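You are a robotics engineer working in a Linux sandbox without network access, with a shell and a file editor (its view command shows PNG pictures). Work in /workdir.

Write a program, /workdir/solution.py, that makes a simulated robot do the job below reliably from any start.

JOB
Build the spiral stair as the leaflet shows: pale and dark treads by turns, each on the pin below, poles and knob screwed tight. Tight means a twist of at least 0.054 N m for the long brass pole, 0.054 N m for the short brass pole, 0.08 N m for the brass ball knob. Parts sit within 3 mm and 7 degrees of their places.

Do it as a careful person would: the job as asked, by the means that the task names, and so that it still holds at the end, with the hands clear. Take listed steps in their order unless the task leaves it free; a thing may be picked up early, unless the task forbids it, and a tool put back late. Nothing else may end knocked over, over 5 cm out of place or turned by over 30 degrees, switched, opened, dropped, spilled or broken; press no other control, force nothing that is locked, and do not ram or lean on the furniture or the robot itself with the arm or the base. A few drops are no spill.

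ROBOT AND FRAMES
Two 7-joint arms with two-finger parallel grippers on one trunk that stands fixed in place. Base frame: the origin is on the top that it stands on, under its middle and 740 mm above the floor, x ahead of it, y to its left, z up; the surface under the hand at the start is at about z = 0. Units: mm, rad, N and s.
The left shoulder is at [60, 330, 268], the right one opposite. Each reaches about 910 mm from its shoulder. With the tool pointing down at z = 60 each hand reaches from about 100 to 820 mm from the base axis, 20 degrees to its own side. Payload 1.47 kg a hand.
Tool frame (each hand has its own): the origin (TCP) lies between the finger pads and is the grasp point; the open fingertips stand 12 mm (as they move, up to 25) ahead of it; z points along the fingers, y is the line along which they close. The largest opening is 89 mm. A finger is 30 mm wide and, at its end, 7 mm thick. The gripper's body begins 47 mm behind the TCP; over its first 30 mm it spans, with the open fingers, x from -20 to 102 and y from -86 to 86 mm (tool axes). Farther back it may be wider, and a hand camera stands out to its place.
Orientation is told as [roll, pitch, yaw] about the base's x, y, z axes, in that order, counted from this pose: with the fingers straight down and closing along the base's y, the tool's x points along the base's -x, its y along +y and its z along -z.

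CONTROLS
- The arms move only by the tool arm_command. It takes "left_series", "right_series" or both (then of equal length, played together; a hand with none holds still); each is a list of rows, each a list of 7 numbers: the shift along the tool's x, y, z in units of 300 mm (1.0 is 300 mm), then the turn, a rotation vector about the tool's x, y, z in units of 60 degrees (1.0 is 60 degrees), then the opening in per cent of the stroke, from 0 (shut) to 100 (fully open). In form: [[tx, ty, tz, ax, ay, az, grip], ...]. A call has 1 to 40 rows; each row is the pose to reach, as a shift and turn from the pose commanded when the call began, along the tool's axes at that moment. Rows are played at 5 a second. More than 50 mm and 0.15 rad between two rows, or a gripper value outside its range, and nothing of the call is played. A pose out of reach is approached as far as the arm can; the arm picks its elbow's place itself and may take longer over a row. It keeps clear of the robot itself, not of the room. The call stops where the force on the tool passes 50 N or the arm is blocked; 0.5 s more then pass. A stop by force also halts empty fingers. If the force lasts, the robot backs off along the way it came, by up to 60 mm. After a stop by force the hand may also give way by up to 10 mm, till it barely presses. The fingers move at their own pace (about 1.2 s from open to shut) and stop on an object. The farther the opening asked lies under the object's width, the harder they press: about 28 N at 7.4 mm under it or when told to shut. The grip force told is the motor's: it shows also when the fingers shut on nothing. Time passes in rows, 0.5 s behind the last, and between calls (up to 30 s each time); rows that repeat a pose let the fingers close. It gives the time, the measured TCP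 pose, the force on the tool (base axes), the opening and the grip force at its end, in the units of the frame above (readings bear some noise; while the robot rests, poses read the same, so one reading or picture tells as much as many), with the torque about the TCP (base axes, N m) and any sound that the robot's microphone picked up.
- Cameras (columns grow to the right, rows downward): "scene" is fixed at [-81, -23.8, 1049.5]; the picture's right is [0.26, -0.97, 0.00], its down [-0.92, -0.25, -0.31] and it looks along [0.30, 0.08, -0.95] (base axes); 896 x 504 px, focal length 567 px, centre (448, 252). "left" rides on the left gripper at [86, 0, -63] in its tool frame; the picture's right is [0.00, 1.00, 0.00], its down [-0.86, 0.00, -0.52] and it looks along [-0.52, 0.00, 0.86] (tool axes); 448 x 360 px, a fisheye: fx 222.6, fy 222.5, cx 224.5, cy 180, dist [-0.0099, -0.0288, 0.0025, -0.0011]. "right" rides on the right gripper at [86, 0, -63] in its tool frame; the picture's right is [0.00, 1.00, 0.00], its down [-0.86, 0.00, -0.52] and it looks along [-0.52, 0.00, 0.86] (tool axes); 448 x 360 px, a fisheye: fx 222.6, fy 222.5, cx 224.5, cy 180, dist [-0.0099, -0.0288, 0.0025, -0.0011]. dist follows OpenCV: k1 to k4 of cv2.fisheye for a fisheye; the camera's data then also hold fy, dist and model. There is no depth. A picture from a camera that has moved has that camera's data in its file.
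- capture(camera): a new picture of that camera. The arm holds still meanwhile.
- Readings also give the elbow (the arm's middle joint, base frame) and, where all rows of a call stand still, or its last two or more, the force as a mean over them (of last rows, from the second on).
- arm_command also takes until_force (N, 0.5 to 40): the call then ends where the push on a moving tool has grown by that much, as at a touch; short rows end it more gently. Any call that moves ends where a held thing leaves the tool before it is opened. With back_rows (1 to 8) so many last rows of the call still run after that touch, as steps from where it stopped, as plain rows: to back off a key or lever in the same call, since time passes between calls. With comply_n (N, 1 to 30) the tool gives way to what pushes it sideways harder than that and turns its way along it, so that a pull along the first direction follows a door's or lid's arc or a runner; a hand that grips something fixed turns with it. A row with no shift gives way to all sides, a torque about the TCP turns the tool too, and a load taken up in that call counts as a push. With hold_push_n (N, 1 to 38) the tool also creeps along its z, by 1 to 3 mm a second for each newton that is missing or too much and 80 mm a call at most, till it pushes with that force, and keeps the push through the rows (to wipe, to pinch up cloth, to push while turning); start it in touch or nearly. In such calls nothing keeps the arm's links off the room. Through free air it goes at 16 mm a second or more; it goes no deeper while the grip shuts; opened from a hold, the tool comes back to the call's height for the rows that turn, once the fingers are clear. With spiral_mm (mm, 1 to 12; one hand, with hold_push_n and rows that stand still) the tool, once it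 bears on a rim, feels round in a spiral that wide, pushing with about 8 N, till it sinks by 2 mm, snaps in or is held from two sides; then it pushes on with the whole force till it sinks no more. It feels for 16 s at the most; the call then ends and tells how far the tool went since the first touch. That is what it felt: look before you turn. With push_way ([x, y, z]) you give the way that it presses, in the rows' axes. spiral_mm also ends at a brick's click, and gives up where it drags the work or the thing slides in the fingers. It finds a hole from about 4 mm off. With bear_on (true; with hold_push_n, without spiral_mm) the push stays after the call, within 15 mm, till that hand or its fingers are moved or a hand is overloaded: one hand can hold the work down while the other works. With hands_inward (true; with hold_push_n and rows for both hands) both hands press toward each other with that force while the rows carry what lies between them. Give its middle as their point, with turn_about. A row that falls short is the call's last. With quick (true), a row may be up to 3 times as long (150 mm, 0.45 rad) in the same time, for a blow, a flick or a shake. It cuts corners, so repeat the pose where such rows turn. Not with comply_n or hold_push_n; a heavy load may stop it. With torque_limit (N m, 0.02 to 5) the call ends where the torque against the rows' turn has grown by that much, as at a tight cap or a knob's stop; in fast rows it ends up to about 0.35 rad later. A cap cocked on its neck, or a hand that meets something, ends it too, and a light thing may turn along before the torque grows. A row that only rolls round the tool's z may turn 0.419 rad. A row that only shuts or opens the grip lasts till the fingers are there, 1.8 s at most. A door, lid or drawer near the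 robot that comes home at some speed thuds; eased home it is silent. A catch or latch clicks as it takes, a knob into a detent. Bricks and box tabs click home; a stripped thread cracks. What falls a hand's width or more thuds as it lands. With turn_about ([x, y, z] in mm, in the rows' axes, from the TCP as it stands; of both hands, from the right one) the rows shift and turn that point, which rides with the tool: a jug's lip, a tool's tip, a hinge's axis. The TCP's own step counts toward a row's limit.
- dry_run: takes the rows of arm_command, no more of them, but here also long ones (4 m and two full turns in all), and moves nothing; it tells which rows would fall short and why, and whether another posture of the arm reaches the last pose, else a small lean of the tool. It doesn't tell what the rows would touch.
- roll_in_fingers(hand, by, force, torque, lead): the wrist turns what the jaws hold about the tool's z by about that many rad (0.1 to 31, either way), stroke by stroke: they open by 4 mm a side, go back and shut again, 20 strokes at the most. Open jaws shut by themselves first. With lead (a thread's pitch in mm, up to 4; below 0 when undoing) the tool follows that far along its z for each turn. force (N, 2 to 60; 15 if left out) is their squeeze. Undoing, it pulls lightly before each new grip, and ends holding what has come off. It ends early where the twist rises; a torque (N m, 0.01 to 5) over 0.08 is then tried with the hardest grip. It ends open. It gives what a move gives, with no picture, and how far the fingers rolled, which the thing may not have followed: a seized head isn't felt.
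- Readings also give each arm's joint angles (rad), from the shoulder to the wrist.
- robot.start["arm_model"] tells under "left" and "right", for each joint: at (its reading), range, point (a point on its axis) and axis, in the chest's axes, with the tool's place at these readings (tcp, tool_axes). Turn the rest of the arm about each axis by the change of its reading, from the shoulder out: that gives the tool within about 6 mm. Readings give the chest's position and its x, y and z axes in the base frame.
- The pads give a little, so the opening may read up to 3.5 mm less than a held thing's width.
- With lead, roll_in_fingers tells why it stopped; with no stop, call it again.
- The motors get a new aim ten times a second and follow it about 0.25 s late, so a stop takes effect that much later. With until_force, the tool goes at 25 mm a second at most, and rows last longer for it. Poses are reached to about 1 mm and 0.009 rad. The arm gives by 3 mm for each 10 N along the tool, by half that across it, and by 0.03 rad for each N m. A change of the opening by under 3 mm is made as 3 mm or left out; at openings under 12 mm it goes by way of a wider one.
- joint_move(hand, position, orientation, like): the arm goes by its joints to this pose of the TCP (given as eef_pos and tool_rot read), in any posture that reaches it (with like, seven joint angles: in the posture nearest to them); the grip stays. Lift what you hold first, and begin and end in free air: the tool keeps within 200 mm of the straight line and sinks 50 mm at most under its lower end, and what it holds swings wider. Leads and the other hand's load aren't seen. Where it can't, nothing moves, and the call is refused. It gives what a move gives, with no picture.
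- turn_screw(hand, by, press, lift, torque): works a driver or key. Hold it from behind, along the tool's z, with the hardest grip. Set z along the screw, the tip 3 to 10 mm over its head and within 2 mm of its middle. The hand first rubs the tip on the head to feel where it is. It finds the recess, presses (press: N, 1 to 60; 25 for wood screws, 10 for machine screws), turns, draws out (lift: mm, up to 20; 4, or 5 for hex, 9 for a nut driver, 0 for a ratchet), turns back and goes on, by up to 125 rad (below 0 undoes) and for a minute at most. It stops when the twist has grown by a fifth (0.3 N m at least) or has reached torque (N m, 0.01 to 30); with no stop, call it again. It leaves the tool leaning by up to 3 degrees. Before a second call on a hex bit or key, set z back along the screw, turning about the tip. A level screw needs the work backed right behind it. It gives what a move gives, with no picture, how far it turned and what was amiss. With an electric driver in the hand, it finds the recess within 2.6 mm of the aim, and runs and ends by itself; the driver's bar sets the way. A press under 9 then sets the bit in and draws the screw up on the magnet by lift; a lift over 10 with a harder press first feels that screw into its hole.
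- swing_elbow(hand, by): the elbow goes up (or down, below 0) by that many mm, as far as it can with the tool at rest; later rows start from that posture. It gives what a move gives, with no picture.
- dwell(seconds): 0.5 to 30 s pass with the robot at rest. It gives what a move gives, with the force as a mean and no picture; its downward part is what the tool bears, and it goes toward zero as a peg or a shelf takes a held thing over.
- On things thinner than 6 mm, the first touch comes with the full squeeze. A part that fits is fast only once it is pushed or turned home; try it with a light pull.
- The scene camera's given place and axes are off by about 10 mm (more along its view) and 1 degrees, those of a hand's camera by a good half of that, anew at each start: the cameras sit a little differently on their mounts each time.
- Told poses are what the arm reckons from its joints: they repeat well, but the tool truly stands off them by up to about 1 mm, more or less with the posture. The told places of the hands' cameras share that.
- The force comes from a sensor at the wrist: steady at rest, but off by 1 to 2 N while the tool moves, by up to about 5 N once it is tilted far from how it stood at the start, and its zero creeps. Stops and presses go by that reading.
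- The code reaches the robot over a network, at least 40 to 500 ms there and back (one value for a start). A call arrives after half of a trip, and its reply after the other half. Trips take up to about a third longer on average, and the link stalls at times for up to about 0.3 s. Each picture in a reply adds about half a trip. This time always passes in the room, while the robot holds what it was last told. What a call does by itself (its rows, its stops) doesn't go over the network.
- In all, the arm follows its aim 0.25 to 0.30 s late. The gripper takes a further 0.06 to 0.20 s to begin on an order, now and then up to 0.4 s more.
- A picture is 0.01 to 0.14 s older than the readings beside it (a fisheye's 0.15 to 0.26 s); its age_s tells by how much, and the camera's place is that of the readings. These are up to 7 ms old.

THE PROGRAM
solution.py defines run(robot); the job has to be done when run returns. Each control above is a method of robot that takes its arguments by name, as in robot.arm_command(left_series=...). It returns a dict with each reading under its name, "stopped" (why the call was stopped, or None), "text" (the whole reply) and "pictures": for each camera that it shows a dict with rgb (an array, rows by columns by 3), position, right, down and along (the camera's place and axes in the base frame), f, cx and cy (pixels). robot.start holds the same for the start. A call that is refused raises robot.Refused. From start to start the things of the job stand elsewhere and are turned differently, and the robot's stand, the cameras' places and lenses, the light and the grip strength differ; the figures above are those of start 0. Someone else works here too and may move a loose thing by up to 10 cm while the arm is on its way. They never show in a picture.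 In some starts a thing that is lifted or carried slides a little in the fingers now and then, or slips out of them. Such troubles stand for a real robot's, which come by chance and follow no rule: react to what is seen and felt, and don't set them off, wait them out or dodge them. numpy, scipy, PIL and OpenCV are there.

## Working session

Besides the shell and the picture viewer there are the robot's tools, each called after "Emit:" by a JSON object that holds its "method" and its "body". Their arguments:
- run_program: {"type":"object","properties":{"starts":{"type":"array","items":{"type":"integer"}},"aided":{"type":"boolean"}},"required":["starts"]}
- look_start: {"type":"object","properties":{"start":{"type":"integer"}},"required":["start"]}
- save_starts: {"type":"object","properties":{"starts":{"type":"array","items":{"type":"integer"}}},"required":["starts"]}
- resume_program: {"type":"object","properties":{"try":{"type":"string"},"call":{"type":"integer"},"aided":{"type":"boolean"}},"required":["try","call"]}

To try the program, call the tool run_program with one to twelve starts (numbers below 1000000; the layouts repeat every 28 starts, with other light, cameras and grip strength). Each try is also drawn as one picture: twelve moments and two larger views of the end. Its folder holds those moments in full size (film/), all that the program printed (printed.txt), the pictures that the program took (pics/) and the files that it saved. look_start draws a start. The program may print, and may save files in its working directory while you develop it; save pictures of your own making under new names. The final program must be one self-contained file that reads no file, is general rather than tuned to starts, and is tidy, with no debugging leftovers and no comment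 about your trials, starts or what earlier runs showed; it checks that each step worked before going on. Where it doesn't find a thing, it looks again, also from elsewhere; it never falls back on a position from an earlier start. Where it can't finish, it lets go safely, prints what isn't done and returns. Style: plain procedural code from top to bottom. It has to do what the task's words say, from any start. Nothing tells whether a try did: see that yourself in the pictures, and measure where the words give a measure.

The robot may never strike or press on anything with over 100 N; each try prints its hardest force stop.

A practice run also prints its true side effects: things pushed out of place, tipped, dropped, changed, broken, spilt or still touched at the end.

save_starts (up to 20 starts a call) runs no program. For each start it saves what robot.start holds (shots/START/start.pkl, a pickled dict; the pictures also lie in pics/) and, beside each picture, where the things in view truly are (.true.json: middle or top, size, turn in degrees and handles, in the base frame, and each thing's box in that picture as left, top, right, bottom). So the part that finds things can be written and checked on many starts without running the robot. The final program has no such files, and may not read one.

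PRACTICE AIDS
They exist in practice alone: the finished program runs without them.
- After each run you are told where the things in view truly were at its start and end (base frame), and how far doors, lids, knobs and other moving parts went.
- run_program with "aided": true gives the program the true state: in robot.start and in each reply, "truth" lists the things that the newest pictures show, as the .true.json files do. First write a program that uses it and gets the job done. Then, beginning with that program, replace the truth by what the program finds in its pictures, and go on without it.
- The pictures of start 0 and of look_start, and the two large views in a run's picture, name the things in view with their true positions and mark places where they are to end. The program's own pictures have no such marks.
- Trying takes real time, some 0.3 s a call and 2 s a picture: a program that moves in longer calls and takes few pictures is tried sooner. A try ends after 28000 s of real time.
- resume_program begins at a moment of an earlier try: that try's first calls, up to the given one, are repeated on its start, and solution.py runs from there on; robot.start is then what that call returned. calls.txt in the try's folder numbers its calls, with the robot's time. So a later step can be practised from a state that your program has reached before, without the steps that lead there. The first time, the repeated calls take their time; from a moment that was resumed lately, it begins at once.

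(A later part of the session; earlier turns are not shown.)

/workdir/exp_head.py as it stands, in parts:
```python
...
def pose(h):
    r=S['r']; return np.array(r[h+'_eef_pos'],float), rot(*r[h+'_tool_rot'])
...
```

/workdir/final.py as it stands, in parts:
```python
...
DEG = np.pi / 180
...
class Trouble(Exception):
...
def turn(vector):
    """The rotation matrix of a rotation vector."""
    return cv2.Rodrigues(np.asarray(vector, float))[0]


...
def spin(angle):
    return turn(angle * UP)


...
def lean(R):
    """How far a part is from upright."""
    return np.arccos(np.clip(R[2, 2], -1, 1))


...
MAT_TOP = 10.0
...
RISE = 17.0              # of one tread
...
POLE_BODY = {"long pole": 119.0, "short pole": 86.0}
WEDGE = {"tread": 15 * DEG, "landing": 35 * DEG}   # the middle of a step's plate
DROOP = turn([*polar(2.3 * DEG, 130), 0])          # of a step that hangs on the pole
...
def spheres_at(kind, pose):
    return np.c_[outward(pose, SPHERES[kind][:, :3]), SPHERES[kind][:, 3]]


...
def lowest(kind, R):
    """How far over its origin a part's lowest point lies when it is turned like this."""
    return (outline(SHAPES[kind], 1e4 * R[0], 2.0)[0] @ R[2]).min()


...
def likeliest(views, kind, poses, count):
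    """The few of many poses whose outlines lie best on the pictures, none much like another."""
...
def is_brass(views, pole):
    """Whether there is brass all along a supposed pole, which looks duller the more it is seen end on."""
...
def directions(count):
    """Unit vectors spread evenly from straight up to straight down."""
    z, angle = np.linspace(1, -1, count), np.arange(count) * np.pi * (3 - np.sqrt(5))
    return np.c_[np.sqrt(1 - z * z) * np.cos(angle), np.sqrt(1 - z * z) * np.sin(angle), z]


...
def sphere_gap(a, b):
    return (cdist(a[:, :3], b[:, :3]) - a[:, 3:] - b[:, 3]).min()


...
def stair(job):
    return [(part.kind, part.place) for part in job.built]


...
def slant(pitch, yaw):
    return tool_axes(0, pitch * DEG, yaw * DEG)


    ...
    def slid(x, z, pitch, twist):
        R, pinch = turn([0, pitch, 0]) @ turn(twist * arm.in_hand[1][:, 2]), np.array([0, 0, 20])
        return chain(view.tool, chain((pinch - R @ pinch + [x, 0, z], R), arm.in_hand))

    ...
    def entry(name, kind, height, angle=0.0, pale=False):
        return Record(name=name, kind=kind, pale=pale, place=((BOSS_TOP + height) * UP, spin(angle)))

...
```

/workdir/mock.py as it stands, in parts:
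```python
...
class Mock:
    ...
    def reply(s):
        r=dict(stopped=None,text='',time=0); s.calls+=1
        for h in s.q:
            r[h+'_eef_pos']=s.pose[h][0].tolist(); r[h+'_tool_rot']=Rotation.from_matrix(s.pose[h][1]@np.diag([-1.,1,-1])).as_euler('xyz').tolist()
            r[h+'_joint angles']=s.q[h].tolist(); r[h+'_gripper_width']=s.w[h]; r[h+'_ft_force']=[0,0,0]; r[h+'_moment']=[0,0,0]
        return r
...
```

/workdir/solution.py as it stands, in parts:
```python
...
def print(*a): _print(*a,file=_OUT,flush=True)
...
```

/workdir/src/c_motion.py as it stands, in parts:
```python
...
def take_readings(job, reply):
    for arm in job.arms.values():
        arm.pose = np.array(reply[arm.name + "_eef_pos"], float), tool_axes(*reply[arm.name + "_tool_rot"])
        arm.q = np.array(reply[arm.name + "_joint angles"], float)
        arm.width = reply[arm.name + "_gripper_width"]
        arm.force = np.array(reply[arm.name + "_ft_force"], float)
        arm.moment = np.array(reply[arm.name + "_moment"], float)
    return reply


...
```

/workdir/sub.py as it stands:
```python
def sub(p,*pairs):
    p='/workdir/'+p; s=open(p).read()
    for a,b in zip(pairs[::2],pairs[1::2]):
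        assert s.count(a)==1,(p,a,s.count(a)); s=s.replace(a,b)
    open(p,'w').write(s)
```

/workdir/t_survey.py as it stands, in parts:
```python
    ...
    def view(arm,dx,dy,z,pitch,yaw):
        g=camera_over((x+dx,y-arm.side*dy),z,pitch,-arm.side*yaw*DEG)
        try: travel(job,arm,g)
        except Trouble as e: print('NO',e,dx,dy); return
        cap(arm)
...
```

```bash
cd /workdir; cp -r src src_034; python - <<'E'
from sub import sub
sub('src/c_motion.py','''        arm.moment = np.array(reply[arm.name + "_moment"], float)\n''','')
E
for f in src/*.py; do awk 'length>130 {print FILENAME":"FNR": "$0}' $f; done
```

```text
src/a_shapes.py:167:                     found += [[*xy, (s.z0 + s.z1) / 2, r] for xy in np.linspace(a, b, int(norm(b - a) / (2 * r)) + 1, endpoint=False)]
src/b2_fallen.py:27:         maps = np.array([cv2.GaussianBlur(cv2.dilate(np.clip(-field @ wave, 0, 1) ** 2, np.ones((4, 4))), (0, 0), 1.2) for wave in waves])
src/b2_fallen.py:50:     for up in directions(280) if kind in WEDGE else [turn([0, -a * DEG, 0])[:, 2] for a in range(0 if kind == "knob" else 54, 121, 6)]:
src/b_vision.py:45:     return X[..., :2] * (angle * (1 + a2 * (k[0] + a2 * (k[1] + a2 * (k[2] + a2 * k[3])))) / r)[..., None] * view.focus + view.centre
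src/b_vision.py:416:     guesses = [(np.array([*(spot - along * R[:, 2])[:2], floor - lowest("knob", R)]), R) for R in turns for along in (12, BALL_MIDDLE)]
src/b_vision.py:451:     return max((pole for pole in found if pole.quality > 0.3 and is_brass(views, pole)), key=lambda pole: pole.quality, default=None)
src/c_motion.py:59:     links = [(shoulder * [1, 1, 0], shoulder - 90 * UP, 4, 66), (shoulder - 75 * out[1], (2 * shoulder + elbow) / 3 - 75 * out[1], 2, 55),
src/c_motion.py:62:              (wrist + 55 * out[5] - 90 * forearm, wrist + 68 * out[5], 3, 46), (flange - 95 * R[:, 2], flange - 10 * R[:, 2], 3, 50)]
src/c_motion.py:165:     while part.pose[0][2] + lowest(part.kind, part.pose[1]) > MAT_TOP + 5 and sphere_gap(spheres_at(part.kind, part.pose), others) > 0:
src/c_motion.py:174:         rows = [[*(inward(arm.aim, p) / 300), *(turn_between(arm.aim[1], R) @ arm.aim[1] / (60 * DEG)), arm.grip] for p, R in batch]
src/d_job.py:80:         pose, mark = max((pose, mark), find_stair(views, (x - 160, x + 160, y - 200, y + 200), stair(job)), key=lambda entry: entry[1])
src/d_job.py:90:     guesses = [(seat + z * UP, spin(a) @ DROOP) for z in np.arange(0, tip_height(job) - seat[2], 3) for a in np.arange(0, 360, 4) * DEG]
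src/d_job.py:192:     mounting = [grip_of(9.9 * UP, [4, 0, 25], slant(28, behind + aside), 24, abs(aside) / 6, True) for aside in range(-45, 46, 15)]
src/d_job.py:198:         shifting += [grip_of(np.array([*polar(63.2, 10.5), height]), [4 * np.sign(pitch), 0, 25], slant(pitch, yaw), 2.5, 12 + 3 * (pitch < 0))
src/d_job.py:213:             pinches += [grip_of(np.array([*xy, width / 2]), [0, 0, 25 if width < RISE else 20], np.array([np.cross(y, z), y, z]).T,
src/d_job.py:350:         return [pose for tilt in (40, 55) for pose in places_for(job, part, [turn(way * (1 - tilt * DEG / norm(way))) @ part.pose[1]])]
src/d_job.py:427:         freedom = (8, 8, 1, 0.03, 0.03, 0.1) if part.kind in WEDGE else (8, 8, 0.3, 0.002, 0.002, 0.1 if lean(part.pose[1]) > 0.3 else 1e-4)
src/d_job.py:472:         guesses += likeliest([view], kind, [slid(*how) for how in product((-3, 0, 3, 6), slides, pitches, np.arange(-18, 19, 3) * DEG)], 3)
src/d_job.py:711:     return ([entry("long pole", "long pole", 0)] + treads[:7] + [entry("short pole", "short pole", POLE_BODY["long pole"])] + treads[7:]
```

```bash
cd /workdir; ./build.sh final; cp final.py /tmp/before.py; python - <<'E'
from sub import sub
sub('src/a_shapes.py','found += [[*xy, (s.z0 + s.z1) / 2, r] for xy in','found += [[*xy, (s.z0 + s.z1) / 2, r]\n                              for xy in')
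sub('src/b2_fallen.py','(0, 0), 1.2) for wave in waves])','(0, 0), 1.2)\n                         for wave in waves])',
 'for up in directions(280) if kind in WEDGE else [turn([0, -a * DEG, 0])[:, 2] for a in range(0 if kind == "knob" else 54, 121, 6)]:',
 'for up in (directions(280) if kind in WEDGE else\n               [turn([0, -a * DEG, 0])[:, 2] for a in range(0 if kind == "knob" else 54, 121, 6)]):')
sub('src/b_vision.py','return X[..., :2] * (angle * (1 + a2 * (k[0] + a2 * (k[1] + a2 * (k[2] + a2 * k[3])))) / r)[..., None] * view.focus + view.centre',
 'return (X[..., :2] * (angle * (1 + a2 * (k[0] + a2 * (k[1] + a2 * (k[2] + a2 * k[3])))) / r)[..., None] * view.focus\n            + view.centre)',
 'floor - lowest("knob", R)]), R) for R in turns','floor - lowest("knob", R)]), R)\n               for R in turns',
 'is_brass(views, pole)), key=lambda pole','is_brass(views, pole)),\n               key=lambda pole')
sub('src/c_motion.py','4, 66), (shoulder - 75','4, 66),\n             (shoulder - 75','3, 46), (flange','3, 46),\n             (flange',
 'while part.pose[0][2] + lowest(part.kind, part.pose[1]) > MAT_TOP + 5 and sphere_gap(spheres_at(part.kind, part.pose), others) > 0:',
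 'while (part.pose[0][2] + lowest(part.kind, part.pose[1]) > MAT_TOP + 5\n           and sphere_gap(spheres_at(part.kind, part.pose), others) > 0):',
 'arm.grip] for p, R in batch]','arm.grip]\n                for p, R in batch]')
sub('src/d_job.py','stair(job)), key=lambda entry: entry[1])\n    if mark > 0.3','stair(job)),\n                         key=lambda entry: entry[1])\n    if mark > 0.3',
 'spin(a) @ DROOP) for z in','spin(a) @ DROOP)\n               for z in',
 'abs(aside) / 6, True) for aside','abs(aside) / 6, True)\n                for aside',
 'slant(pitch, yaw), 2.5, 12 + 3','slant(pitch, yaw),\n                             2.5, 12 + 3',
 '25 if width < RISE else 20], np.array([np.cross(y, z), y, z]).T,\n                                width,','25 if width < RISE else 20],\n                                np.array([np.cross(y, z), y, z]).T, width,',
 'for tilt in (40, 55) for pose in','for tilt in (40, 55)\n                for pose in',
 'freedom = (8, 8, 1, 0.03, 0.03, 0.1) if part.kind in WEDGE else (8, 8, 0.3, 0.002, 0.002, 0.1 if lean(part.pose[1]) > 0.3 else 1e-4)',
 'freedom = ((8, 8, 1, 0.03, 0.03, 0.1) if part.kind in WEDGE else\n                   (8, 8, 0.3, 0.002, 0.002, 0.1 if lean(part.pose[1]) > 0.3 else 1e-4))',
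 'guesses += likeliest([view], kind, [slid(*how) for how in product((-3, 0, 3, 6), slides, pitches, np.arange(-18, 19, 3) * DEG)], 3)',
 'ways = product((-3, 0, 3, 6), slides, pitches, np.arange(-18, 19, 3) * DEG)\n        guesses += likeliest([view], kind, [slid(*how) for how in ways], 3)',
 '+ treads[:7] + [entry("short pole", "short pole", POLE_BODY["long pole"])] + treads[7:]','+ treads[:7]\n            + [entry("short pole", "short pole", POLE_BODY["long pole"])] + treads[7:]')
E
./build.sh final; python - <<'E'
import ast,difflib
a=ast.unparse(ast.parse(open('/tmp/before.py').read())).splitlines(); b=ast.unparse(ast.parse(open('/workdir/solution.py').read())).splitlines()
print('\n'.join(difflib.unified_diff(a,b,lineterm='',n=0)))
E
awk 'length>130' solution.py | wc -l; wc solution.py; grep -n "truth\|pickle\|open(" solution.py; cp -r src src_035
```

```text
--- 
+++ 
@@ -1251 +1251,2 @@
-        guesses += likeliest([view], kind, [slid(*how) for how in product((-3, 0, 3, 6), slides, pitches, np.arange(-18, 19, 3) * DEG)], 3)
+        ways = product((-3, 0, 3, 6), slides, pitches, np.arange(-18, 19, 3) * DEG)
+        guesses += likeliest([view], kind, [slid(*how) for how in ways], 3)
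0
 1774 11634 86084 solution.py
```

Emit:
{"method": "run_program", "body": {"starts": [100,101,102,103,104,105,106,107,108,109,110,111], "aided": false}}

```text
start 100: the program ran to its end; ended at 1958 s after 796 calls; force stops 0; side effects: none; picture: runs/035_start100/film.png
truly, at the start (base frame, mm): pale maple tread middle [187.0, -332.0, 40.0], turned -101.0 degrees; dark walnut tread middle [256.0, 78.0, 42.0], turned -15.0 degrees; pale maple tread middle [361.0, -222.0, 42.0], turned -15.0 degrees; dark walnut tread middle [466.0, 178.0, 42.0], turned -15.0 degrees; pale maple tread middle [466.0, 78.0, 42.0], turned -15.0 degrees; dark walnut tread middle [176.0, -196.0, 39.0], turned -9.0 degrees; pale maple tread middle [256.0, 178.0, 42.0], turned -15.0 degrees; dark walnut tread middle [361.0, -322.0, 42.0], turned -15.0 degrees; pale maple tread middle [466.0, -222.0, 42.0], turned -15.0 degrees; dark walnut tread middle [361.0, 178.0, 42.0], turned -15.0 degrees; pale maple tread middle [363.0, 57.0, 42.0], turned -96.0 degrees; railed landing middle [511.0, -415.0, 45.0], turned -20.0 degrees; long brass pole middle [438.0, 265.0, 74.0], turned 90.0 degrees; short brass pole middle [382.0, 265.0, 58.0], turned 90.0 degrees; brass ball knob middle [266.0, 300.0, 21.0], turned -87.0 degrees; stair leaflet middle [639.0, -80.0, 133.0], turned -90.0 degrees
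truly, at the end (base frame, mm): pale maple tread middle [325.0, -47.0, 240.0], turned 62.0 degrees; dark walnut tread middle [293.0, -79.0, 88.0], turned 150.0 degrees; dark walnut tread middle [341.0, -51.0, 223.0], turned 31.0 degrees; pale maple tread middle [353.0, -95.0, 172.0], turned -58.0 degrees; dark walnut tread middle [309.0, -107.0, 122.0], turned -148.0 degrees; pale maple tread middle [353.0, -63.0, 206.0], turned 1.0 degrees; dark walnut tread middle [341.0, -107.0, 156.0], turned -88.0 degrees; pale maple tread middle [326.0, -111.0, 139.0], turned -118.0 degrees; dark walnut tread middle [357.0, -79.0, 189.0], turned -29.0 degrees; pale maple tread middle [297.0, -95.0, 105.0], turned -179.0 degrees; railed landing middle [296.0, -51.0, 259.0], turned 92.0 degrees; short brass pole middle [325.0, -79.0, 206.0], turned 82.0 degrees; brass ball knob middle [325.0, -79.0, 261.0], turned -175.0 degrees; teal t-shirt middle [304.0, 445.0, 34.0], its own corners (two of the hem, then the upper outer ends) [[373.0, 445.0, 2.0], [316.0, 445.0, 1.0], [275.0, 539.0, 1.0], [363.0, 363.0, 5.0]], the middle of its top edge [213.0, 450.0, 2.0], 21% lying open; yellow duster middle [384.0, -595.0, 16.0], its own corners [[398.0, -623.0, 1.0], [309.0, -589.0, 1.0], [391.0, -646.0, 21.0], [520.0, -630.0, 1.0]], 28% lying open
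long pole is on
tread 1: the tread slipped out of the fingers
tread 1 is on
tread 2 is on
tread 3 is on
tread 4: it does not go on; lining it up again
tread 4 is on
tread 5: the tread slipped out of the fingers
tread 5 is on
tread 6 is on
tread 7 is on
short pole is on
tread 8 is on
tread 9 is on
tread 10 is on
tread 11 is on
landing is on
knob is on

start 101: the program ran to its end; ended at 1679 s after 665 calls; force stops 0; side effects: none; picture: runs/035_start101/film.png
truly, at the start (base frame, mm): pale maple tread middle [247.0, -344.0, 42.0], turned 173.0 degrees; dark walnut tread middle [256.0, 78.0, 42.0], turned -15.0 degrees; pale maple tread middle [361.0, -222.0, 42.0], turned -15.0 degrees; dark walnut tread middle [466.0, 178.0, 42.0], turned -15.0 degrees; pale maple tread middle [472.0, 47.0, 42.0], turned -93.0 degrees; dark walnut tread middle [152.0, -220.0, 32.0], turned 84.0 degrees; pale maple tread middle [256.0, 178.0, 42.0], turned -15.0 degrees; dark walnut tread middle [361.0, -322.0, 42.0], turned -15.0 degrees; pale maple tread middle [473.0, -216.0, 42.0], turned 171.0 degrees; dark walnut tread middle [361.0, 178.0, 42.0], turned -15.0 degrees; pale maple tread middle [361.0, 78.0, 42.0], turned -15.0 degrees; railed landing middle [508.0, -411.0, 45.0], turned -163.0 degrees; long brass pole middle [438.0, 265.0, 74.0], turned 90.0 degrees; short brass pole middle [382.0, 265.0, 58.0], turned 90.0 degrees; brass ball knob middle [294.0, 338.0, 16.0], turned 86.0 degrees; stair leaflet middle [639.0, -98.0, 133.0], turned -89.0 degrees
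truly, at the end (base frame, mm): pale maple tread middle [352.0, -94.0, 172.0], turned -57.0 degrees; dark walnut tread middle [292.0, -80.0, 88.0], turned 151.0 degrees; pale maple tread middle [297.0, -64.0, 71.0], turned 120.0 degrees; dark walnut tread middle [339.0, -51.0, 223.0], turned 34.0 degrees; pale maple tread middle [325.0, -111.0, 139.0], turned -117.0 degrees; dark walnut tread middle [309.0, -108.0, 122.0], turned -148.0 degrees; pale maple tread middle [351.0, -62.0, 206.0], turned 3.0 degrees; dark walnut tread middle [341.0, -107.0, 156.0], turned -87.0 degrees; pale maple tread middle [323.0, -47.0, 240.0], turned 64.0 degrees; dark walnut tread middle [356.0, -78.0, 189.0], turned -27.0 degrees; pale maple tread middle [297.0, -96.0, 105.0], turned -178.0 degrees; railed landing middle [294.0, -53.0, 259.0], turned 94.0 degrees; short brass pole middle [324.0, -80.0, 206.0], turned 83.0 degrees; brass ball knob middle [324.0, -80.0, 261.0], turned 70.0 degrees; teal t-shirt middle [303.0, 445.0, 34.0], its own corners (two of the hem, then the upper outer ends) [[372.0, 445.0, 2.0], [316.0, 445.0, 1.0], [275.0, 539.0, 1.0], [362.0, 363.0, 6.0]], the middle of its top edge [212.0, 450.0, 2.0], 21% lying open; yellow duster middle [384.0, -595.0, 16.0], its own corners [[398.0, -622.0, 1.0], [309.0, -589.0, 1.0], [392.0, -646.0, 21.0], [520.0, -630.0, 1.0]], 28% lying open
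long pole is on
tread 1 is on
tread 2: it has slid so that the hand would meet the pole; lining it up again
tread 2 is on
tread 3 is on
tread 4 is on
tread 5 is on
tread 6 is on
tread 7 is on
short pole is on
tread 8 is on
tread 9 is on
tread 10 is on
tread 11 is on
landing is on
knob is on

start 102: the program ran to its end; ended at 1566 s after 649 calls; force stops 0; side effects: none; picture: runs/035_start102/film.png
truly, at the start (base frame, mm): pale maple tread middle [159.0, -231.0, 32.0], turned 179.0 degrees; dark walnut tread middle [256.0, 178.0, 42.0], turned -15.0 degrees; pale maple tread middle [361.0, -122.0, 42.0], turned -15.0 degrees; dark walnut tread middle [466.0, 278.0, 42.0], turned -15.0 degrees; pale maple tread middle [479.0, 179.0, 42.0], turned 5.0 degrees; dark walnut tread middle [171.0, -118.0, 38.0], turned -47.0 degrees; pale maple tread middle [256.0, 278.0, 42.0], turned -15.0 degrees; dark walnut tread middle [361.0, -222.0, 42.0], turned -15.0 degrees; pale maple tread middle [470.0, -149.0, 42.0], turned -146.0 degrees; dark walnut tread middle [361.0, 278.0, 42.0], turned -15.0 degrees; pale maple tread middle [361.0, 178.0, 42.0], turned -15.0 degrees; railed landing middle [282.0, -330.0, 45.0], turned 179.0 degrees; long brass pole middle [438.0, 365.0, 74.0], turned 90.0 degrees; short brass pole middle [382.0, 365.0, 58.0], turned 90.0 degrees; brass ball knob middle [320.0, 416.0, 21.0], turned 27.0 degrees; stair leaflet middle [639.0, 20.0, 133.0], turned -90.0 degrees
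truly, at the end (base frame, mm): pale maple tread middle [324.0, 53.0, 240.0], turned 61.0 degrees; dark walnut tread middle [292.0, 20.0, 88.0], turned 150.0 degrees; pale maple tread middle [297.0, 36.0, 71.0], turned 120.0 degrees; dark walnut tread middle [340.0, 48.0, 223.0], turned 31.0 degrees; pale maple tread middle [325.0, -12.0, 139.0], turned -119.0 degrees; dark walnut tread middle [341.0, -7.0, 156.0], turned -89.0 degrees; pale maple tread middle [352.0, 36.0, 206.0], turned 1.0 degrees; dark walnut tread middle [308.0, -7.0, 122.0], turned -149.0 degrees; pale maple tread middle [352.0, 4.0, 172.0], turned -59.0 degrees; dark walnut tread middle [356.0, 20.0, 189.0], turned -29.0 degrees; pale maple tread middle [297.0, 4.0, 105.0], turned -179.0 degrees; railed landing middle [295.0, 48.0, 259.0], turned 92.0 degrees; short brass pole middle [324.0, 20.0, 206.0], turned 90.0 degrees; brass ball knob middle [324.0, 20.0, 261.0], turned -167.0 degrees; teal t-shirt middle [304.0, 545.0, 34.0], its own corners (two of the hem, then the upper outer ends) [[373.0, 545.0, 2.0], [316.0, 545.0, 1.0], [275.0, 639.0, 1.0], [363.0, 463.0, 5.0]], the middle of its top edge [213.0, 550.0, 2.0], 21% lying open; yellow duster middle [384.0, -495.0, 16.0], its own corners [[398.0, -523.0, 1.0], [309.0, -489.0, 1.0], [391.0, -546.0, 21.0], [520.0, -530.0, 1.0]], 28% lying open
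long pole is on
tread 1: the tread slipped out of the fingers
tread 1 is on
tread 2 is on
tread 3 is on
tread 4 is on
tread 5 is on
tread 6 is on
tread 7 is on
short pole is on
tread 8 is on
tread 9 is on
tread 10 is on
tread 11 is on
landing is on
knob is on

start 103: the program ran to its end; ended at 1583 s after 684 calls; force stops 0; side effects: none; picture: runs/035_start103/film.png
truly, at the start (base frame, mm): pale maple tread middle [168.0, -243.0, 38.0], turned -18.0 degrees; dark walnut tread middle [256.0, 178.0, 42.0], turned -15.0 degrees; pale maple tread middle [361.0, -122.0, 42.0], turned -15.0 degrees; dark walnut tread middle [466.0, 278.0, 42.0], turned -15.0 degrees; pale maple tread middle [466.0, 178.0, 42.0], turned -15.0 degrees; dark walnut tread middle [174.0, -63.0, 38.0], turned 108.0 degrees; pale maple tread middle [256.0, 278.0, 42.0], turned -15.0 degrees; dark walnut tread middle [361.0, -222.0, 42.0], turned -15.0 degrees; pale maple tread middle [463.0, -107.0, 42.0], turned -122.0 degrees; dark walnut tread middle [361.0, 278.0, 42.0], turned -15.0 degrees; pale maple tread middle [361.0, 178.0, 42.0], turned -15.0 degrees; railed landing middle [476.0, -268.0, 45.0], turned 94.0 degrees; long brass pole middle [438.0, 365.0, 74.0], turned 90.0 degrees; short brass pole middle [382.0, 365.0, 58.0], turned 90.0 degrees; brass ball knob middle [337.0, 407.0, 21.0], turned -171.0 degrees; teal t-shirt middle [303.0, 545.0, 34.0], its own corners (two of the hem, then the upper outer ends) [[372.0, 545.0, 2.0], [316.0, 545.0, 1.0], [275.0, 639.0, 1.0], [362.0, 463.0, 5.0]], the middle of its top edge [212.0, 550.0, 2.0], 21% lying open
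truly, at the end (base frame, mm): pale maple tread middle [322.0, 54.0, 240.0], turned 63.0 degrees; dark walnut tread middle [308.0, -6.0, 122.0], turned -148.0 degrees; pale maple tread middle [296.0, 38.0, 71.0], turned 120.0 degrees; dark walnut tread middle [338.0, 50.0, 223.0], turned 32.0 degrees; pale maple tread middle [351.0, 7.0, 172.0], turned -58.0 degrees; dark walnut tread middle [291.0, 22.0, 88.0], turned 150.0 degrees; pale maple tread middle [351.0, 39.0, 206.0], turned 2.0 degrees; dark walnut tread middle [355.0, 23.0, 189.0], turned -28.0 degrees; pale maple tread middle [296.0, 6.0, 105.0], turned -179.0 degrees; dark walnut tread middle [340.0, -5.0, 156.0], turned -88.0 degrees; pale maple tread middle [324.0, -10.0, 139.0], turned -118.0 degrees; railed landing middle [293.0, 49.0, 259.0], turned 93.0 degrees; short brass pole middle [323.0, 22.0, 206.0], turned 82.0 degrees; brass ball knob middle [323.0, 22.0, 261.0], turned 169.0 degrees; teal t-shirt middle [303.0, 545.0, 34.0], its own corners (two of the hem, then the upper outer ends) [[372.0, 545.0, 2.0], [316.0, 545.0, 1.0], [275.0, 639.0, 1.0], [362.0, 463.0, 5.0]], the middle of its top edge [212.0, 550.0, 2.0], 21% lying open; yellow duster middle [384.0, -495.0, 16.0], its own corners [[398.0, -522.0, 1.0], [309.0, -489.0, 1.0], [392.0, -546.0, 21.0], [520.0, -530.0, 1.0]], 28% lying open
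long pole is on
tread 1 is on
tread 2 is on
tread 3 is on
tread 4 is on
tread 5 is on
tread 6 is on
tread 7 is on
short pole is on
tread 8 is on
tread 9: it is no longer where it was
tread 9 is on
tread 10 is on
tread 11 is on
landing is on
knob is on

start 104: the program ran to its end; ended at 1452 s after 609 calls; force stops 0; side effects: none; picture: runs/035_start104/film.png
truly, at the start (base frame, mm): pale maple tread middle [175.0, -218.0, 38.0], turned -68.0 degrees; dark walnut tread middle [256.0, 178.0, 42.0], turned -15.0 degrees; pale maple tread middle [361.0, -122.0, 42.0], turned -15.0 degrees; dark walnut tread middle [461.0, 281.0, 42.0], turned 82.0 degrees; pale maple tread middle [498.0, 148.0, 42.0], turned -97.0 degrees; dark walnut tread middle [182.0, -32.0, 38.0], turned 80.0 degrees; pale maple tread middle [256.0, 278.0, 42.0], turned -15.0 degrees; dark walnut tread middle [361.0, -222.0, 42.0], turned -15.0 degrees; pale maple tread middle [466.0, -122.0, 42.0], turned -15.0 degrees; dark walnut tread middle [361.0, 278.0, 42.0], turned -15.0 degrees; pale maple tread middle [361.0, 178.0, 42.0], turned -15.0 degrees; railed landing middle [470.0, -288.0, 45.0], turned 170.0 degrees; long brass pole middle [438.0, 365.0, 74.0], turned 90.0 degrees; short brass pole middle [382.0, 365.0, 58.0], turned 90.0 degrees; brass ball knob middle [322.0, 377.0, 21.0], turned -48.0 degrees; slate plinth middle [325.0, 20.0, 29.0], turned -90.0 degrees
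truly, at the end (base frame, mm): pale maple tread middle [323.0, 53.0, 240.0], turned 63.0 degrees; dark walnut tread middle [309.0, -8.0, 122.0], turned -148.0 degrees; pale maple tread middle [297.0, 36.0, 71.0], turned 120.0 degrees; dark walnut tread middle [342.0, -7.0, 156.0], turned -87.0 degrees; pale maple tread middle [353.0, 5.0, 172.0], turned -57.0 degrees; dark walnut tread middle [293.0, 20.0, 88.0], turned 151.0 degrees; pale maple tread middle [352.0, 37.0, 206.0], turned 3.0 degrees; dark walnut tread middle [357.0, 21.0, 189.0], turned -27.0 degrees; pale maple tread middle [297.0, 4.0, 105.0], turned -178.0 degrees; dark walnut tread middle [339.0, 49.0, 223.0], turned 33.0 degrees; pale maple tread middle [326.0, -12.0, 139.0], turned -117.0 degrees; railed landing middle [294.0, 47.0, 259.0], turned 94.0 degrees; short brass pole middle [325.0, 20.0, 206.0], turned 87.0 degrees; brass ball knob middle [325.0, 20.0, 261.0], turned -168.0 degrees; teal t-shirt middle [303.0, 545.0, 34.0], its own corners (two of the hem, then the upper outer ends) [[372.0, 545.0, 2.0], [316.0, 545.0, 1.0], [275.0, 639.0, 1.0], [362.0, 463.0, 5.0]], the middle of its top edge [212.0, 550.0, 2.0], 21% lying open; yellow duster middle [384.0, -495.0, 16.0], its own corners [[398.0, -522.0, 1.0], [309.0, -489.0, 1.0], [392.0, -546.0, 21.0], [520.0, -530.0, 1.0]], 28% lying open
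long pole is on
tread 1 is on
tread 2 is on
tread 3 is on
tread 4 is on
tread 5 is on
tread 6 is on
tread 7 is on
short pole is on
tread 8 is on
tread 9 is on
tread 10 is on
tread 11 is on
landing is on
knob is on

start 105: the program ran to its end; ended at 42 s after 33 calls; force stops 0; side effects: none; picture: runs/035_start105/film.png
truly, at the start (base frame, mm): pale maple tread middle [244.0, -341.0, 42.0], turned 80.0 degrees; dark walnut tread middle [179.0, 22.0, 39.0], turned -7.0 degrees; pale maple tread middle [361.0, -222.0, 42.0], turned -15.0 degrees; dark walnut tread middle [466.0, 178.0, 42.0], turned -15.0 degrees; pale maple tread middle [466.0, 78.0, 42.0], turned -15.0 degrees; dark walnut tread middle [179.0, -204.0, 39.0], turned 112.0 degrees; pale maple tread middle [256.0, 178.0, 42.0], turned -15.0 degrees; dark walnut tread middle [361.0, -322.0, 42.0], turned -15.0 degrees; pale maple tread middle [474.0, -108.0, 42.0], turned -10.0 degrees; dark walnut tread middle [361.0, 178.0, 42.0], turned -15.0 degrees; pale maple tread middle [361.0, 78.0, 42.0], turned -15.0 degrees; railed landing middle [509.0, -392.0, 45.0], turned -114.0 degrees; long brass pole middle [438.0, 265.0, 74.0], turned 90.0 degrees; short brass pole middle [382.0, 265.0, 58.0], turned 90.0 degrees; brass ball knob middle [258.0, 264.0, 21.0], turned 66.0 degrees; stair leaflet middle [639.0, -70.0, 133.0], turned -88.0 degrees
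truly, at the end (base frame, mm): pale maple tread middle [244.0, -341.0, 42.0], turned 80.0 degrees; dark walnut tread middle [179.0, 22.0, 39.0], turned -7.0 degrees; pale maple tread middle [361.0, -222.0, 42.0], turned -15.0 degrees; dark walnut tread middle [466.0, 178.0, 42.0], turned -15.0 degrees; pale maple tread middle [466.0, 78.0, 42.0], turned -15.0 degrees; dark walnut tread middle [179.0, -204.0, 39.0], turned 112.0 degrees; pale maple tread middle [256.0, 178.0, 42.0], turned -15.0 degrees; dark walnut tread middle [361.0, -322.0, 42.0], turned -15.0 degrees; pale maple tread middle [474.0, -108.0, 42.0], turned -10.0 degrees; dark walnut tread middle [361.0, 178.0, 42.0], turned -15.0 degrees; pale maple tread middle [361.0, 78.0, 42.0], turned -15.0 degrees; railed landing middle [509.0, -392.0, 45.0], turned -114.0 degrees; long brass pole middle [438.0, 265.0, 74.0], turned 90.0 degrees; short brass pole middle [382.0, 265.0, 58.0], turned 90.0 degrees; brass ball knob middle [258.0, 264.0, 21.0], turned 66.0 degrees; teal t-shirt middle [304.0, 445.0, 34.0], its own corners (two of the hem, then the upper outer ends) [[373.0, 445.0, 2.0], [316.0, 445.0, 1.0], [275.0, 539.0, 1.0], [363.0, 363.0, 5.0]], the middle of its top edge [213.0, 450.0, 2.0], 21% lying open
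Stopping: the left camera does not make out the plinth. Not done: long pole, tread 1, tread 2, tread 3, tread 4, tread 5, tread 6, tread 7, short pole, tread 8, tread 9, tread 10, tread 11, landing, knob.

start 106: the program ran to its end; ended at 1443 s after 595 calls; force stops 0; side effects: none; picture: runs/035_start106/film.png
truly, at the start (base frame, mm): pale maple tread middle [256.0, -322.0, 42.0], turned -15.0 degrees; dark walnut tread middle [256.0, 78.0, 42.0], turned -15.0 degrees; pale maple tread middle [361.0, -222.0, 42.0], turned -15.0 degrees; dark walnut tread middle [472.0, 191.0, 42.0], turned 84.0 degrees; pale maple tread middle [466.0, 78.0, 42.0], turned -15.0 degrees; dark walnut tread middle [179.0, -222.0, 39.0], turned -78.0 degrees; pale maple tread middle [256.0, 178.0, 42.0], turned -15.0 degrees; dark walnut tread middle [406.0, -325.0, 42.0], turned -102.0 degrees; pale maple tread middle [469.0, -147.0, 42.0], turned -41.0 degrees; dark walnut tread middle [389.0, 174.0, 42.0], turned -103.0 degrees; pale maple tread middle [361.0, 78.0, 42.0], turned -15.0 degrees; railed landing middle [281.0, -423.0, 45.0], turned -169.0 degrees; long brass pole middle [438.0, 265.0, 74.0], turned 90.0 degrees; short brass pole middle [382.0, 265.0, 58.0], turned 90.0 degrees; brass ball knob middle [273.0, 246.0, 21.0], turned 147.0 degrees; slate plinth middle [325.0, -80.0, 29.0], turned -90.0 degrees
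truly, at the end (base frame, mm): pale maple tread middle [325.0, -47.0, 240.0], turned 61.0 degrees; dark walnut tread middle [293.0, -79.0, 88.0], turned 150.0 degrees; pale maple tread middle [298.0, -63.0, 71.0], turned 120.0 degrees; dark walnut tread middle [341.0, -107.0, 156.0], turned -89.0 degrees; pale maple tread middle [353.0, -95.0, 172.0], turned -59.0 degrees; dark walnut tread middle [357.0, -79.0, 189.0], turned -29.0 degrees; pale maple tread middle [353.0, -63.0, 206.0], turned 1.0 degrees; dark walnut tread middle [309.0, -107.0, 122.0], turned -149.0 degrees; pale maple tread middle [297.0, -95.0, 105.0], turned -180.0 degrees; dark walnut tread middle [341.0, -51.0, 223.0], turned 31.0 degrees; pale maple tread middle [325.0, -111.0, 139.0], turned -119.0 degrees; railed landing middle [296.0, -51.0, 259.0], turned 92.0 degrees; short brass pole middle [325.0, -79.0, 206.0], turned 83.0 degrees; brass ball knob middle [325.0, -79.0, 261.0], turned -168.0 degrees; teal t-shirt middle [304.0, 445.0, 34.0], its own corners (two of the hem, then the upper outer ends) [[373.0, 445.0, 2.0], [316.0, 445.0, 1.0], [275.0, 539.0, 1.0], [363.0, 363.0, 5.0]], the middle of its top edge [213.0, 450.0, 2.0], 21% lying open; yellow duster middle [384.0, -595.0, 16.0], its own corners [[398.0, -623.0, 1.0], [309.0, -589.0, 1.0], [391.0, -646.0, 21.0], [520.0, -630.0, 1.0]], 28% lying open
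long pole is on
tread 1 is on
tread 2 is on
tread 3 is on
tread 4 is on
tread 5 is on
tread 6 is on
tread 7: the tread slipped out of the fingers
tread 7 is on
short pole is on
tread 8 is on
tread 9 is on
tread 10 is on
tread 11 is on
landing is on
knob is on

start 107: the program ran to its end; ended at 1578 s after 601 calls; force stops 0; side effects: none; picture: runs/035_start107/film.png
truly, at the start (base frame, mm): pale maple tread middle [234.0, -343.0, 42.0], turned 30.0 degrees; dark walnut tread middle [262.0, 61.0, 42.0], turned 179.0 degrees; pale maple tread middle [362.0, -233.0, 42.0], turned -172.0 degrees; dark walnut tread middle [505.0, 207.0, 42.0], turned 163.0 degrees; pale maple tread middle [466.0, 78.0, 42.0], turned -15.0 degrees; dark walnut tread middle [163.0, -226.0, 36.0], turned 42.0 degrees; pale maple tread middle [256.0, 178.0, 42.0], turned -15.0 degrees; dark walnut tread middle [361.0, -322.0, 42.0], turned -15.0 degrees; pale maple tread middle [493.0, -198.0, 42.0], turned 87.0 degrees; dark walnut tread middle [361.0, 178.0, 42.0], turned -15.0 degrees; pale maple tread middle [361.0, 78.0, 42.0], turned -15.0 degrees; railed landing middle [511.0, -405.0, 45.0], turned -162.0 degrees; long brass pole middle [438.0, 265.0, 74.0], turned 90.0 degrees; short brass pole middle [382.0, 265.0, 58.0], turned 90.0 degrees; brass ball knob middle [301.0, 315.0, 21.0], turned -11.0 degrees; slate plinth middle [325.0, -80.0, 29.0], turned -90.0 degrees
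truly, at the end (base frame, mm): pale maple tread middle [324.0, -47.0, 240.0], turned 62.0 degrees; dark walnut tread middle [293.0, -79.0, 88.0], turned 150.0 degrees; pale maple tread middle [297.0, -95.0, 105.0], turned -179.0 degrees; dark walnut tread middle [309.0, -107.0, 122.0], turned -148.0 degrees; pale maple tread middle [353.0, -94.0, 172.0], turned -58.0 degrees; dark walnut tread middle [341.0, -106.0, 156.0], turned -88.0 degrees; pale maple tread middle [353.0, -63.0, 206.0], turned 2.0 degrees; dark walnut tread middle [341.0, -51.0, 223.0], turned 32.0 degrees; pale maple tread middle [297.0, -63.0, 71.0], turned 120.0 degrees; dark walnut tread middle [357.0, -78.0, 189.0], turned -28.0 degrees; pale maple tread middle [325.0, -111.0, 139.0], turned -118.0 degrees; railed landing middle [295.0, -51.0, 259.0], turned 92.0 degrees; short brass pole middle [325.0, -79.0, 206.0], turned 88.0 degrees; brass ball knob middle [325.0, -79.0, 261.0], turned -166.0 degrees; teal t-shirt middle [303.0, 445.0, 34.0], its own corners (two of the hem, then the upper outer ends) [[372.0, 445.0, 2.0], [316.0, 445.0, 1.0], [275.0, 539.0, 1.0], [362.0, 363.0, 5.0]], the middle of its top edge [212.0, 450.0, 2.0], 21% lying open; yellow duster middle [384.0, -595.0, 16.0], its own corners [[398.0, -622.0, 1.0], [309.0, -589.0, 1.0], [392.0, -646.0, 21.0], [520.0, -630.0, 1.0]], 28% lying open
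long pole is on
tread 1 is on
tread 2 is on
tread 3 is on
tread 4 is on
tread 5 is on
tread 6 is on
tread 7 is on
short pole is on
tread 8 is on
tread 9 is on
tread 10 is on
tread 11 is on
landing is on
knob is on

start 108: the program ran to its end; ended at 1084 s after 467 calls; force stops 0; side effects: none; picture: runs/035_start108/film.png
truly, at the start (base frame, mm): pale maple tread middle [223.0, -296.0, 42.0], turned 7.0 degrees; dark walnut tread middle [250.0, 112.0, 42.0], turned 82.0 degrees; pale maple tread middle [361.0, -172.0, 42.0], turned -15.0 degrees; dark walnut tread middle [475.0, 188.0, 42.0], turned -160.0 degrees; pale maple tread middle [462.0, 49.0, 42.0], turned -116.0 degrees; dark walnut tread middle [169.0, -208.0, 32.0], turned 91.0 degrees; pale maple tread middle [256.0, 228.0, 42.0], turned -15.0 degrees; dark walnut tread middle [367.0, -293.0, 42.0], turned 110.0 degrees; pale maple tread middle [484.0, -208.0, 42.0], turned 165.0 degrees; dark walnut tread middle [361.0, 228.0, 42.0], turned -15.0 degrees; pale maple tread middle [367.0, 143.0, 42.0], turned 173.0 degrees; railed landing middle [473.0, -348.0, 45.0], turned -71.0 degrees; long brass pole middle [438.0, 315.0, 74.0], turned 90.0 degrees; short brass pole middle [382.0, 315.0, 58.0], turned 90.0 degrees; brass ball knob middle [284.0, 360.0, 21.0], turned 179.0 degrees; stair leaflet middle [648.0, -11.0, 133.0], turned -89.0 degrees
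truly, at the end (base frame, mm): pale maple tread middle [223.0, -296.0, 42.0], turned 7.0 degrees; dark walnut tread middle [340.0, -59.0, 156.0], turned -88.0 degrees; pale maple tread middle [296.0, -14.0, 71.0], turned 120.0 degrees; dark walnut tread middle [308.0, -58.0, 121.0], turned -148.0 degrees; pale maple tread middle [296.0, -46.0, 104.0], turned -179.0 degrees; dark walnut tread middle [169.0, -208.0, 32.0], turned 91.0 degrees; pale maple tread middle [256.0, 228.0, 42.0], turned -15.0 degrees; dark walnut tread middle [292.0, -30.0, 88.0], turned 151.0 degrees; dark walnut tread middle [361.0, 228.0, 42.0], turned -15.0 degrees; pale maple tread middle [324.0, -63.0, 139.0], turned -118.0 degrees; railed landing middle [473.0, -348.0, 45.0], turned -71.0 degrees; short brass pole middle [376.0, -232.0, 16.0], turned 56.0 degrees; brass ball knob middle [284.0, 362.0, 21.0], turned 128.0 degrees; yellow duster middle [384.0, -545.0, 16.0], its own corners [[398.0, -573.0, 1.0], [309.0, -539.0, 1.0], [391.0, -596.0, 21.0], [520.0, -580.0, 1.0]], 28% lying open; slate plinth middle [324.0, -30.0, 29.0], turned -90.0 degrees; stair job board middle [360.0, -30.0, 16.0], turned -90.0 degrees
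long pole is on
tread 1 is on
tread 2 is on
tread 3 is on
tread 4 is on
tread 5 is on
tread 6 is on
tread 7 is on
short pole: the short pole slipped out of the fingers
short pole: no clear way for the left arm
short pole: no clear way for the left arm
short pole: no clear way for the left arm
short pole: no clear way for the left arm
short pole: no clear way for the left arm
short pole: no clear way for the left arm
short pole: no clear way for the left arm
short pole: no clear way for the left arm
short pole: no clear way for the left arm
short pole: no clear way for the left arm
Stopping: too many tries at the short pole went wrong. Not done: short pole, tread 8, tread 9, tread 10, tread 11, landing, knob.
the left hand is not clear: no clear way for the left arm

start 109: the program ran to its end; ended at 1412 s after 613 calls; force stops 0; side effects: none; picture: runs/035_start109/film.png
truly, at the start (base frame, mm): pale maple tread middle [256.0, -322.0, 42.0], turned -15.0 degrees; dark walnut tread middle [165.0, 25.0, 34.0], turned 76.0 degrees; pale maple tread middle [361.0, -222.0, 42.0], turned -15.0 degrees; dark walnut tread middle [472.0, 153.0, 42.0], turned 7.0 degrees; pale maple tread middle [480.0, -4.0, 42.0], turned -50.0 degrees; dark walnut tread middle [181.0, -157.0, 39.0], turned -1.0 degrees; pale maple tread middle [256.0, 178.0, 42.0], turned -15.0 degrees; dark walnut tread middle [361.0, -322.0, 42.0], turned -15.0 degrees; pale maple tread middle [469.0, -193.0, 42.0], turned 50.0 degrees; dark walnut tread middle [361.0, 178.0, 42.0], turned -15.0 degrees; pale maple tread middle [361.0, 78.0, 42.0], turned -15.0 degrees; railed landing middle [412.0, -429.0, 45.0], turned -148.0 degrees; long brass pole middle [438.0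, 265.0, 74.0], turned 90.0 degrees; short brass pole middle [382.0, 265.0, 58.0], turned 90.0 degrees; brass ball knob middle [290.0, 265.0, 26.0], turned 90.0 degrees; slate plinth middle [325.0, -80.0, 29.0], turned -90.0 degrees
truly, at the end (base frame, mm): pale maple tread middle [324.0, -47.0, 240.0], turned 63.0 degrees; dark walnut tread middle [293.0, -79.0, 88.0], turned 150.0 degrees; pale maple tread middle [297.0, -95.0, 105.0], turned -179.0 degrees; dark walnut tread middle [309.0, -106.0, 122.0], turned -149.0 degrees; pale maple tread middle [326.0, -111.0, 139.0], turned -118.0 degrees; dark walnut tread middle [341.0, -106.0, 156.0], turned -88.0 degrees; pale maple tread middle [352.0, -62.0, 206.0], turned 2.0 degrees; dark walnut tread middle [340.0, -50.0, 223.0], turned 32.0 degrees; pale maple tread middle [353.0, -94.0, 172.0], turned -58.0 degrees; dark walnut tread middle [357.0, -78.0, 189.0], turned -28.0 degrees; pale maple tread middle [297.0, -63.0, 71.0], turned 120.0 degrees; railed landing middle [295.0, -51.0, 259.0], turned 93.0 degrees; short brass pole middle [325.0, -79.0, 206.0], turned 81.0 degrees; brass ball knob middle [325.0, -79.0, 261.0], turned 89.0 degrees; teal t-shirt middle [303.0, 445.0, 34.0], its own corners (two of the hem, then the upper outer ends) [[372.0, 445.0, 2.0], [316.0, 445.0, 1.0], [275.0, 539.0, 1.0], [362.0, 363.0, 5.0]], the middle of its top edge [212.0, 450.0, 2.0], 21% lying open; yellow duster middle [384.0, -595.0, 16.0], its own corners [[398.0, -622.0, 1.0], [309.0, -589.0, 1.0], [392.0, -646.0, 21.0], [520.0, -630.0, 1.0]], 28% lying open
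long pole is on
tread 1 is on
tread 2 is on
tread 3: it is no longer where it was
tread 3 is on
tread 4 is on
tread 5 is on
tread 6 is on
tread 7 is on
short pole is on
tread 8 is on
tread 9 is on
tread 10 is on
tread 11 is on
landing is on
knob is on

start 110: the program ran to its end; ended at 1717 s after 702 calls; force stops 0; side effects: none; picture: runs/035_start110/film.png
truly, at the start (base frame, mm): pale maple tread middle [191.0, -286.0, 41.0], turned -110.0 degrees; dark walnut tread middle [256.0, 128.0, 42.0], turned -15.0 degrees; pale maple tread middle [361.0, -172.0, 42.0], turned -15.0 degrees; dark walnut tread middle [508.0, 253.0, 42.0], turned -111.0 degrees; pale maple tread middle [482.0, 85.0, 42.0], turned 16.0 degrees; dark walnut tread middle [157.0, -109.0, 32.0], turned -1.0 degrees; pale maple tread middle [256.0, 228.0, 42.0], turned -15.0 degrees; dark walnut tread middle [355.0, -279.0, 42.0], turned -55.0 degrees; pale maple tread middle [475.0, -136.0, 42.0], turned 163.0 degrees; dark walnut tread middle [355.0, 219.0, 42.0], turned -87.0 degrees; pale maple tread middle [361.0, 128.0, 42.0], turned -15.0 degrees; railed landing middle [354.0, -382.0, 45.0], turned -179.0 degrees; long brass pole middle [438.0, 315.0, 74.0], turned 90.0 degrees; short brass pole middle [382.0, 315.0, 58.0], turned 90.0 degrees; brass ball knob middle [320.0, 340.0, 21.0], turned -169.0 degrees; stair leaflet middle [639.0, -30.0, 133.0], turned -90.0 degrees
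truly, at the end (base frame, mm): pale maple tread middle [353.0, -13.0, 206.0], turned 2.0 degrees; dark walnut tread middle [293.0, -30.0, 88.0], turned 151.0 degrees; pale maple tread middle [297.0, -14.0, 71.0], turned 120.0 degrees; dark walnut tread middle [342.0, -57.0, 156.0], turned -88.0 degrees; pale maple tread middle [326.0, -61.0, 139.0], turned -118.0 degrees; dark walnut tread middle [341.0, -1.0, 223.0], turned 32.0 degrees; pale maple tread middle [325.0, 3.0, 240.0], turned 63.0 degrees; dark walnut tread middle [310.0, -57.0, 122.0], turned -148.0 degrees; pale maple tread middle [353.0, -45.0, 172.0], turned -58.0 degrees; dark walnut tread middle [357.0, -29.0, 189.0], turned -28.0 degrees; pale maple tread middle [298.0, -46.0, 105.0], turned -178.0 degrees; railed landing middle [295.0, -2.0, 259.0], turned 93.0 degrees; short brass pole middle [325.0, -30.0, 206.0], turned 86.0 degrees; brass ball knob middle [325.0, -30.0, 261.0], turned -176.0 degrees; teal t-shirt middle [304.0, 495.0, 34.0], its own corners (two of the hem, then the upper outer ends) [[373.0, 495.0, 2.0], [316.0, 495.0, 1.0], [275.0, 589.0, 1.0], [363.0, 413.0, 5.0]], the middle of its top edge [213.0, 500.0, 2.0], 21% lying open; yellow duster middle [384.0, -545.0, 16.0], its own corners [[398.0, -573.0, 1.0], [309.0, -539.0, 1.0], [391.0, -596.0, 21.0], [520.0, -580.0, 1.0]], 28% lying open
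long pole is on
tread 1: the tread slipped out of the fingers
tread 1 is on
tread 2 is on
tread 3 is on
tread 4 is on
tread 5 is on
tread 6 is on
tread 7 is on
short pole is on
tread 8 is on
tread 9 is on
tread 10: the tread slipped out of the fingers
tread 10 is on
tread 11 is on
landing is on
knob is on

start 111: the program ran to its end; ended at 1460 s after 639 calls; force stops 0; side effects: none; picture: runs/035_start111/film.png
truly, at the start (base frame, mm): pale maple tread middle [157.0, -232.0, 37.0], turned 154.0 degrees; dark walnut tread middle [168.0, 116.0, 32.0], turned 92.0 degrees; pale maple tread middle [361.0, -122.0, 42.0], turned -15.0 degrees; dark walnut tread middle [464.0, 280.0, 42.0], turned -81.0 degrees; pale maple tread middle [476.0, 135.0, 42.0], turned -53.0 degrees; dark walnut tread middle [185.0, -129.0, 39.0], turned -91.0 degrees; pale maple tread middle [256.0, 278.0, 42.0], turned -15.0 degrees; dark walnut tread middle [288.0, -235.0, 42.0], turned 20.0 degrees; pale maple tread middle [466.0, -46.0, 42.0], turned -73.0 degrees; dark walnut tread middle [361.0, 278.0, 42.0], turned -15.0 degrees; pale maple tread middle [332.0, 170.0, 42.0], turned 45.0 degrees; railed landing middle [479.0, -246.0, 45.0], turned 167.0 degrees; long brass pole middle [438.0, 365.0, 74.0], turned 90.0 degrees; short brass pole middle [382.0, 365.0, 58.0], turned 90.0 degrees; brass ball knob middle [264.0, 357.0, 21.0], turned -154.0 degrees; teal t-shirt middle [303.0, 545.0, 34.0], its own corners (two of the hem, then the upper outer ends) [[372.0, 545.0, 2.0], [316.0, 545.0, 1.0], [275.0, 639.0, 1.0], [362.0, 463.0, 5.0]], the middle of its top edge [212.0, 550.0, 2.0], 21% lying open
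truly, at the end (base frame, mm): pale maple tread middle [352.0, 4.0, 172.0], turned -58.0 degrees; dark walnut tread middle [308.0, -8.0, 122.0], turned -148.0 degrees; pale maple tread middle [296.0, 4.0, 105.0], turned -179.0 degrees; dark walnut tread middle [356.0, 20.0, 189.0], turned -28.0 degrees; pale maple tread middle [324.0, -12.0, 139.0], turned -118.0 degrees; dark walnut tread middle [292.0, 19.0, 88.0], turned 150.0 degrees; pale maple tread middle [323.0, 52.0, 240.0], turned 62.0 degrees; dark walnut tread middle [339.0, 48.0, 223.0], turned 32.0 degrees; pale maple tread middle [296.0, 35.0, 71.0], turned 120.0 degrees; dark walnut tread middle [340.0, -8.0, 156.0], turned -88.0 degrees; pale maple tread middle [351.0, 36.0, 206.0], turned 2.0 degrees; railed landing middle [294.0, 47.0, 259.0], turned 92.0 degrees; short brass pole middle [324.0, 19.0, 206.0], turned 87.0 degrees; brass ball knob middle [324.0, 19.0, 261.0], turned 157.0 degrees; teal t-shirt middle [303.0, 545.0, 34.0], its own corners (two of the hem, then the upper outer ends) [[372.0, 545.0, 2.0], [316.0, 545.0, 1.0], [275.0, 639.0, 1.0], [362.0, 463.0, 5.0]], the middle of its top edge [212.0, 550.0, 2.0], 21% lying open; yellow duster middle [384.0, -495.0, 16.0], its own corners [[398.0, -522.0, 1.0], [309.0, -489.0, 1.0], [392.0, -546.0, 21.0], [520.0, -530.0, 1.0]], 28% lying open
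long pole is on
tread 1 is on
tread 2 is on
tread 3 is on
tread 4 is on
tread 5 is on
tread 6 is on
tread 7 is on
short pole is on
tread 8 is on
tread 9 is on
tread 10 is on
tread 11 is on
landing is on
knob is on
```

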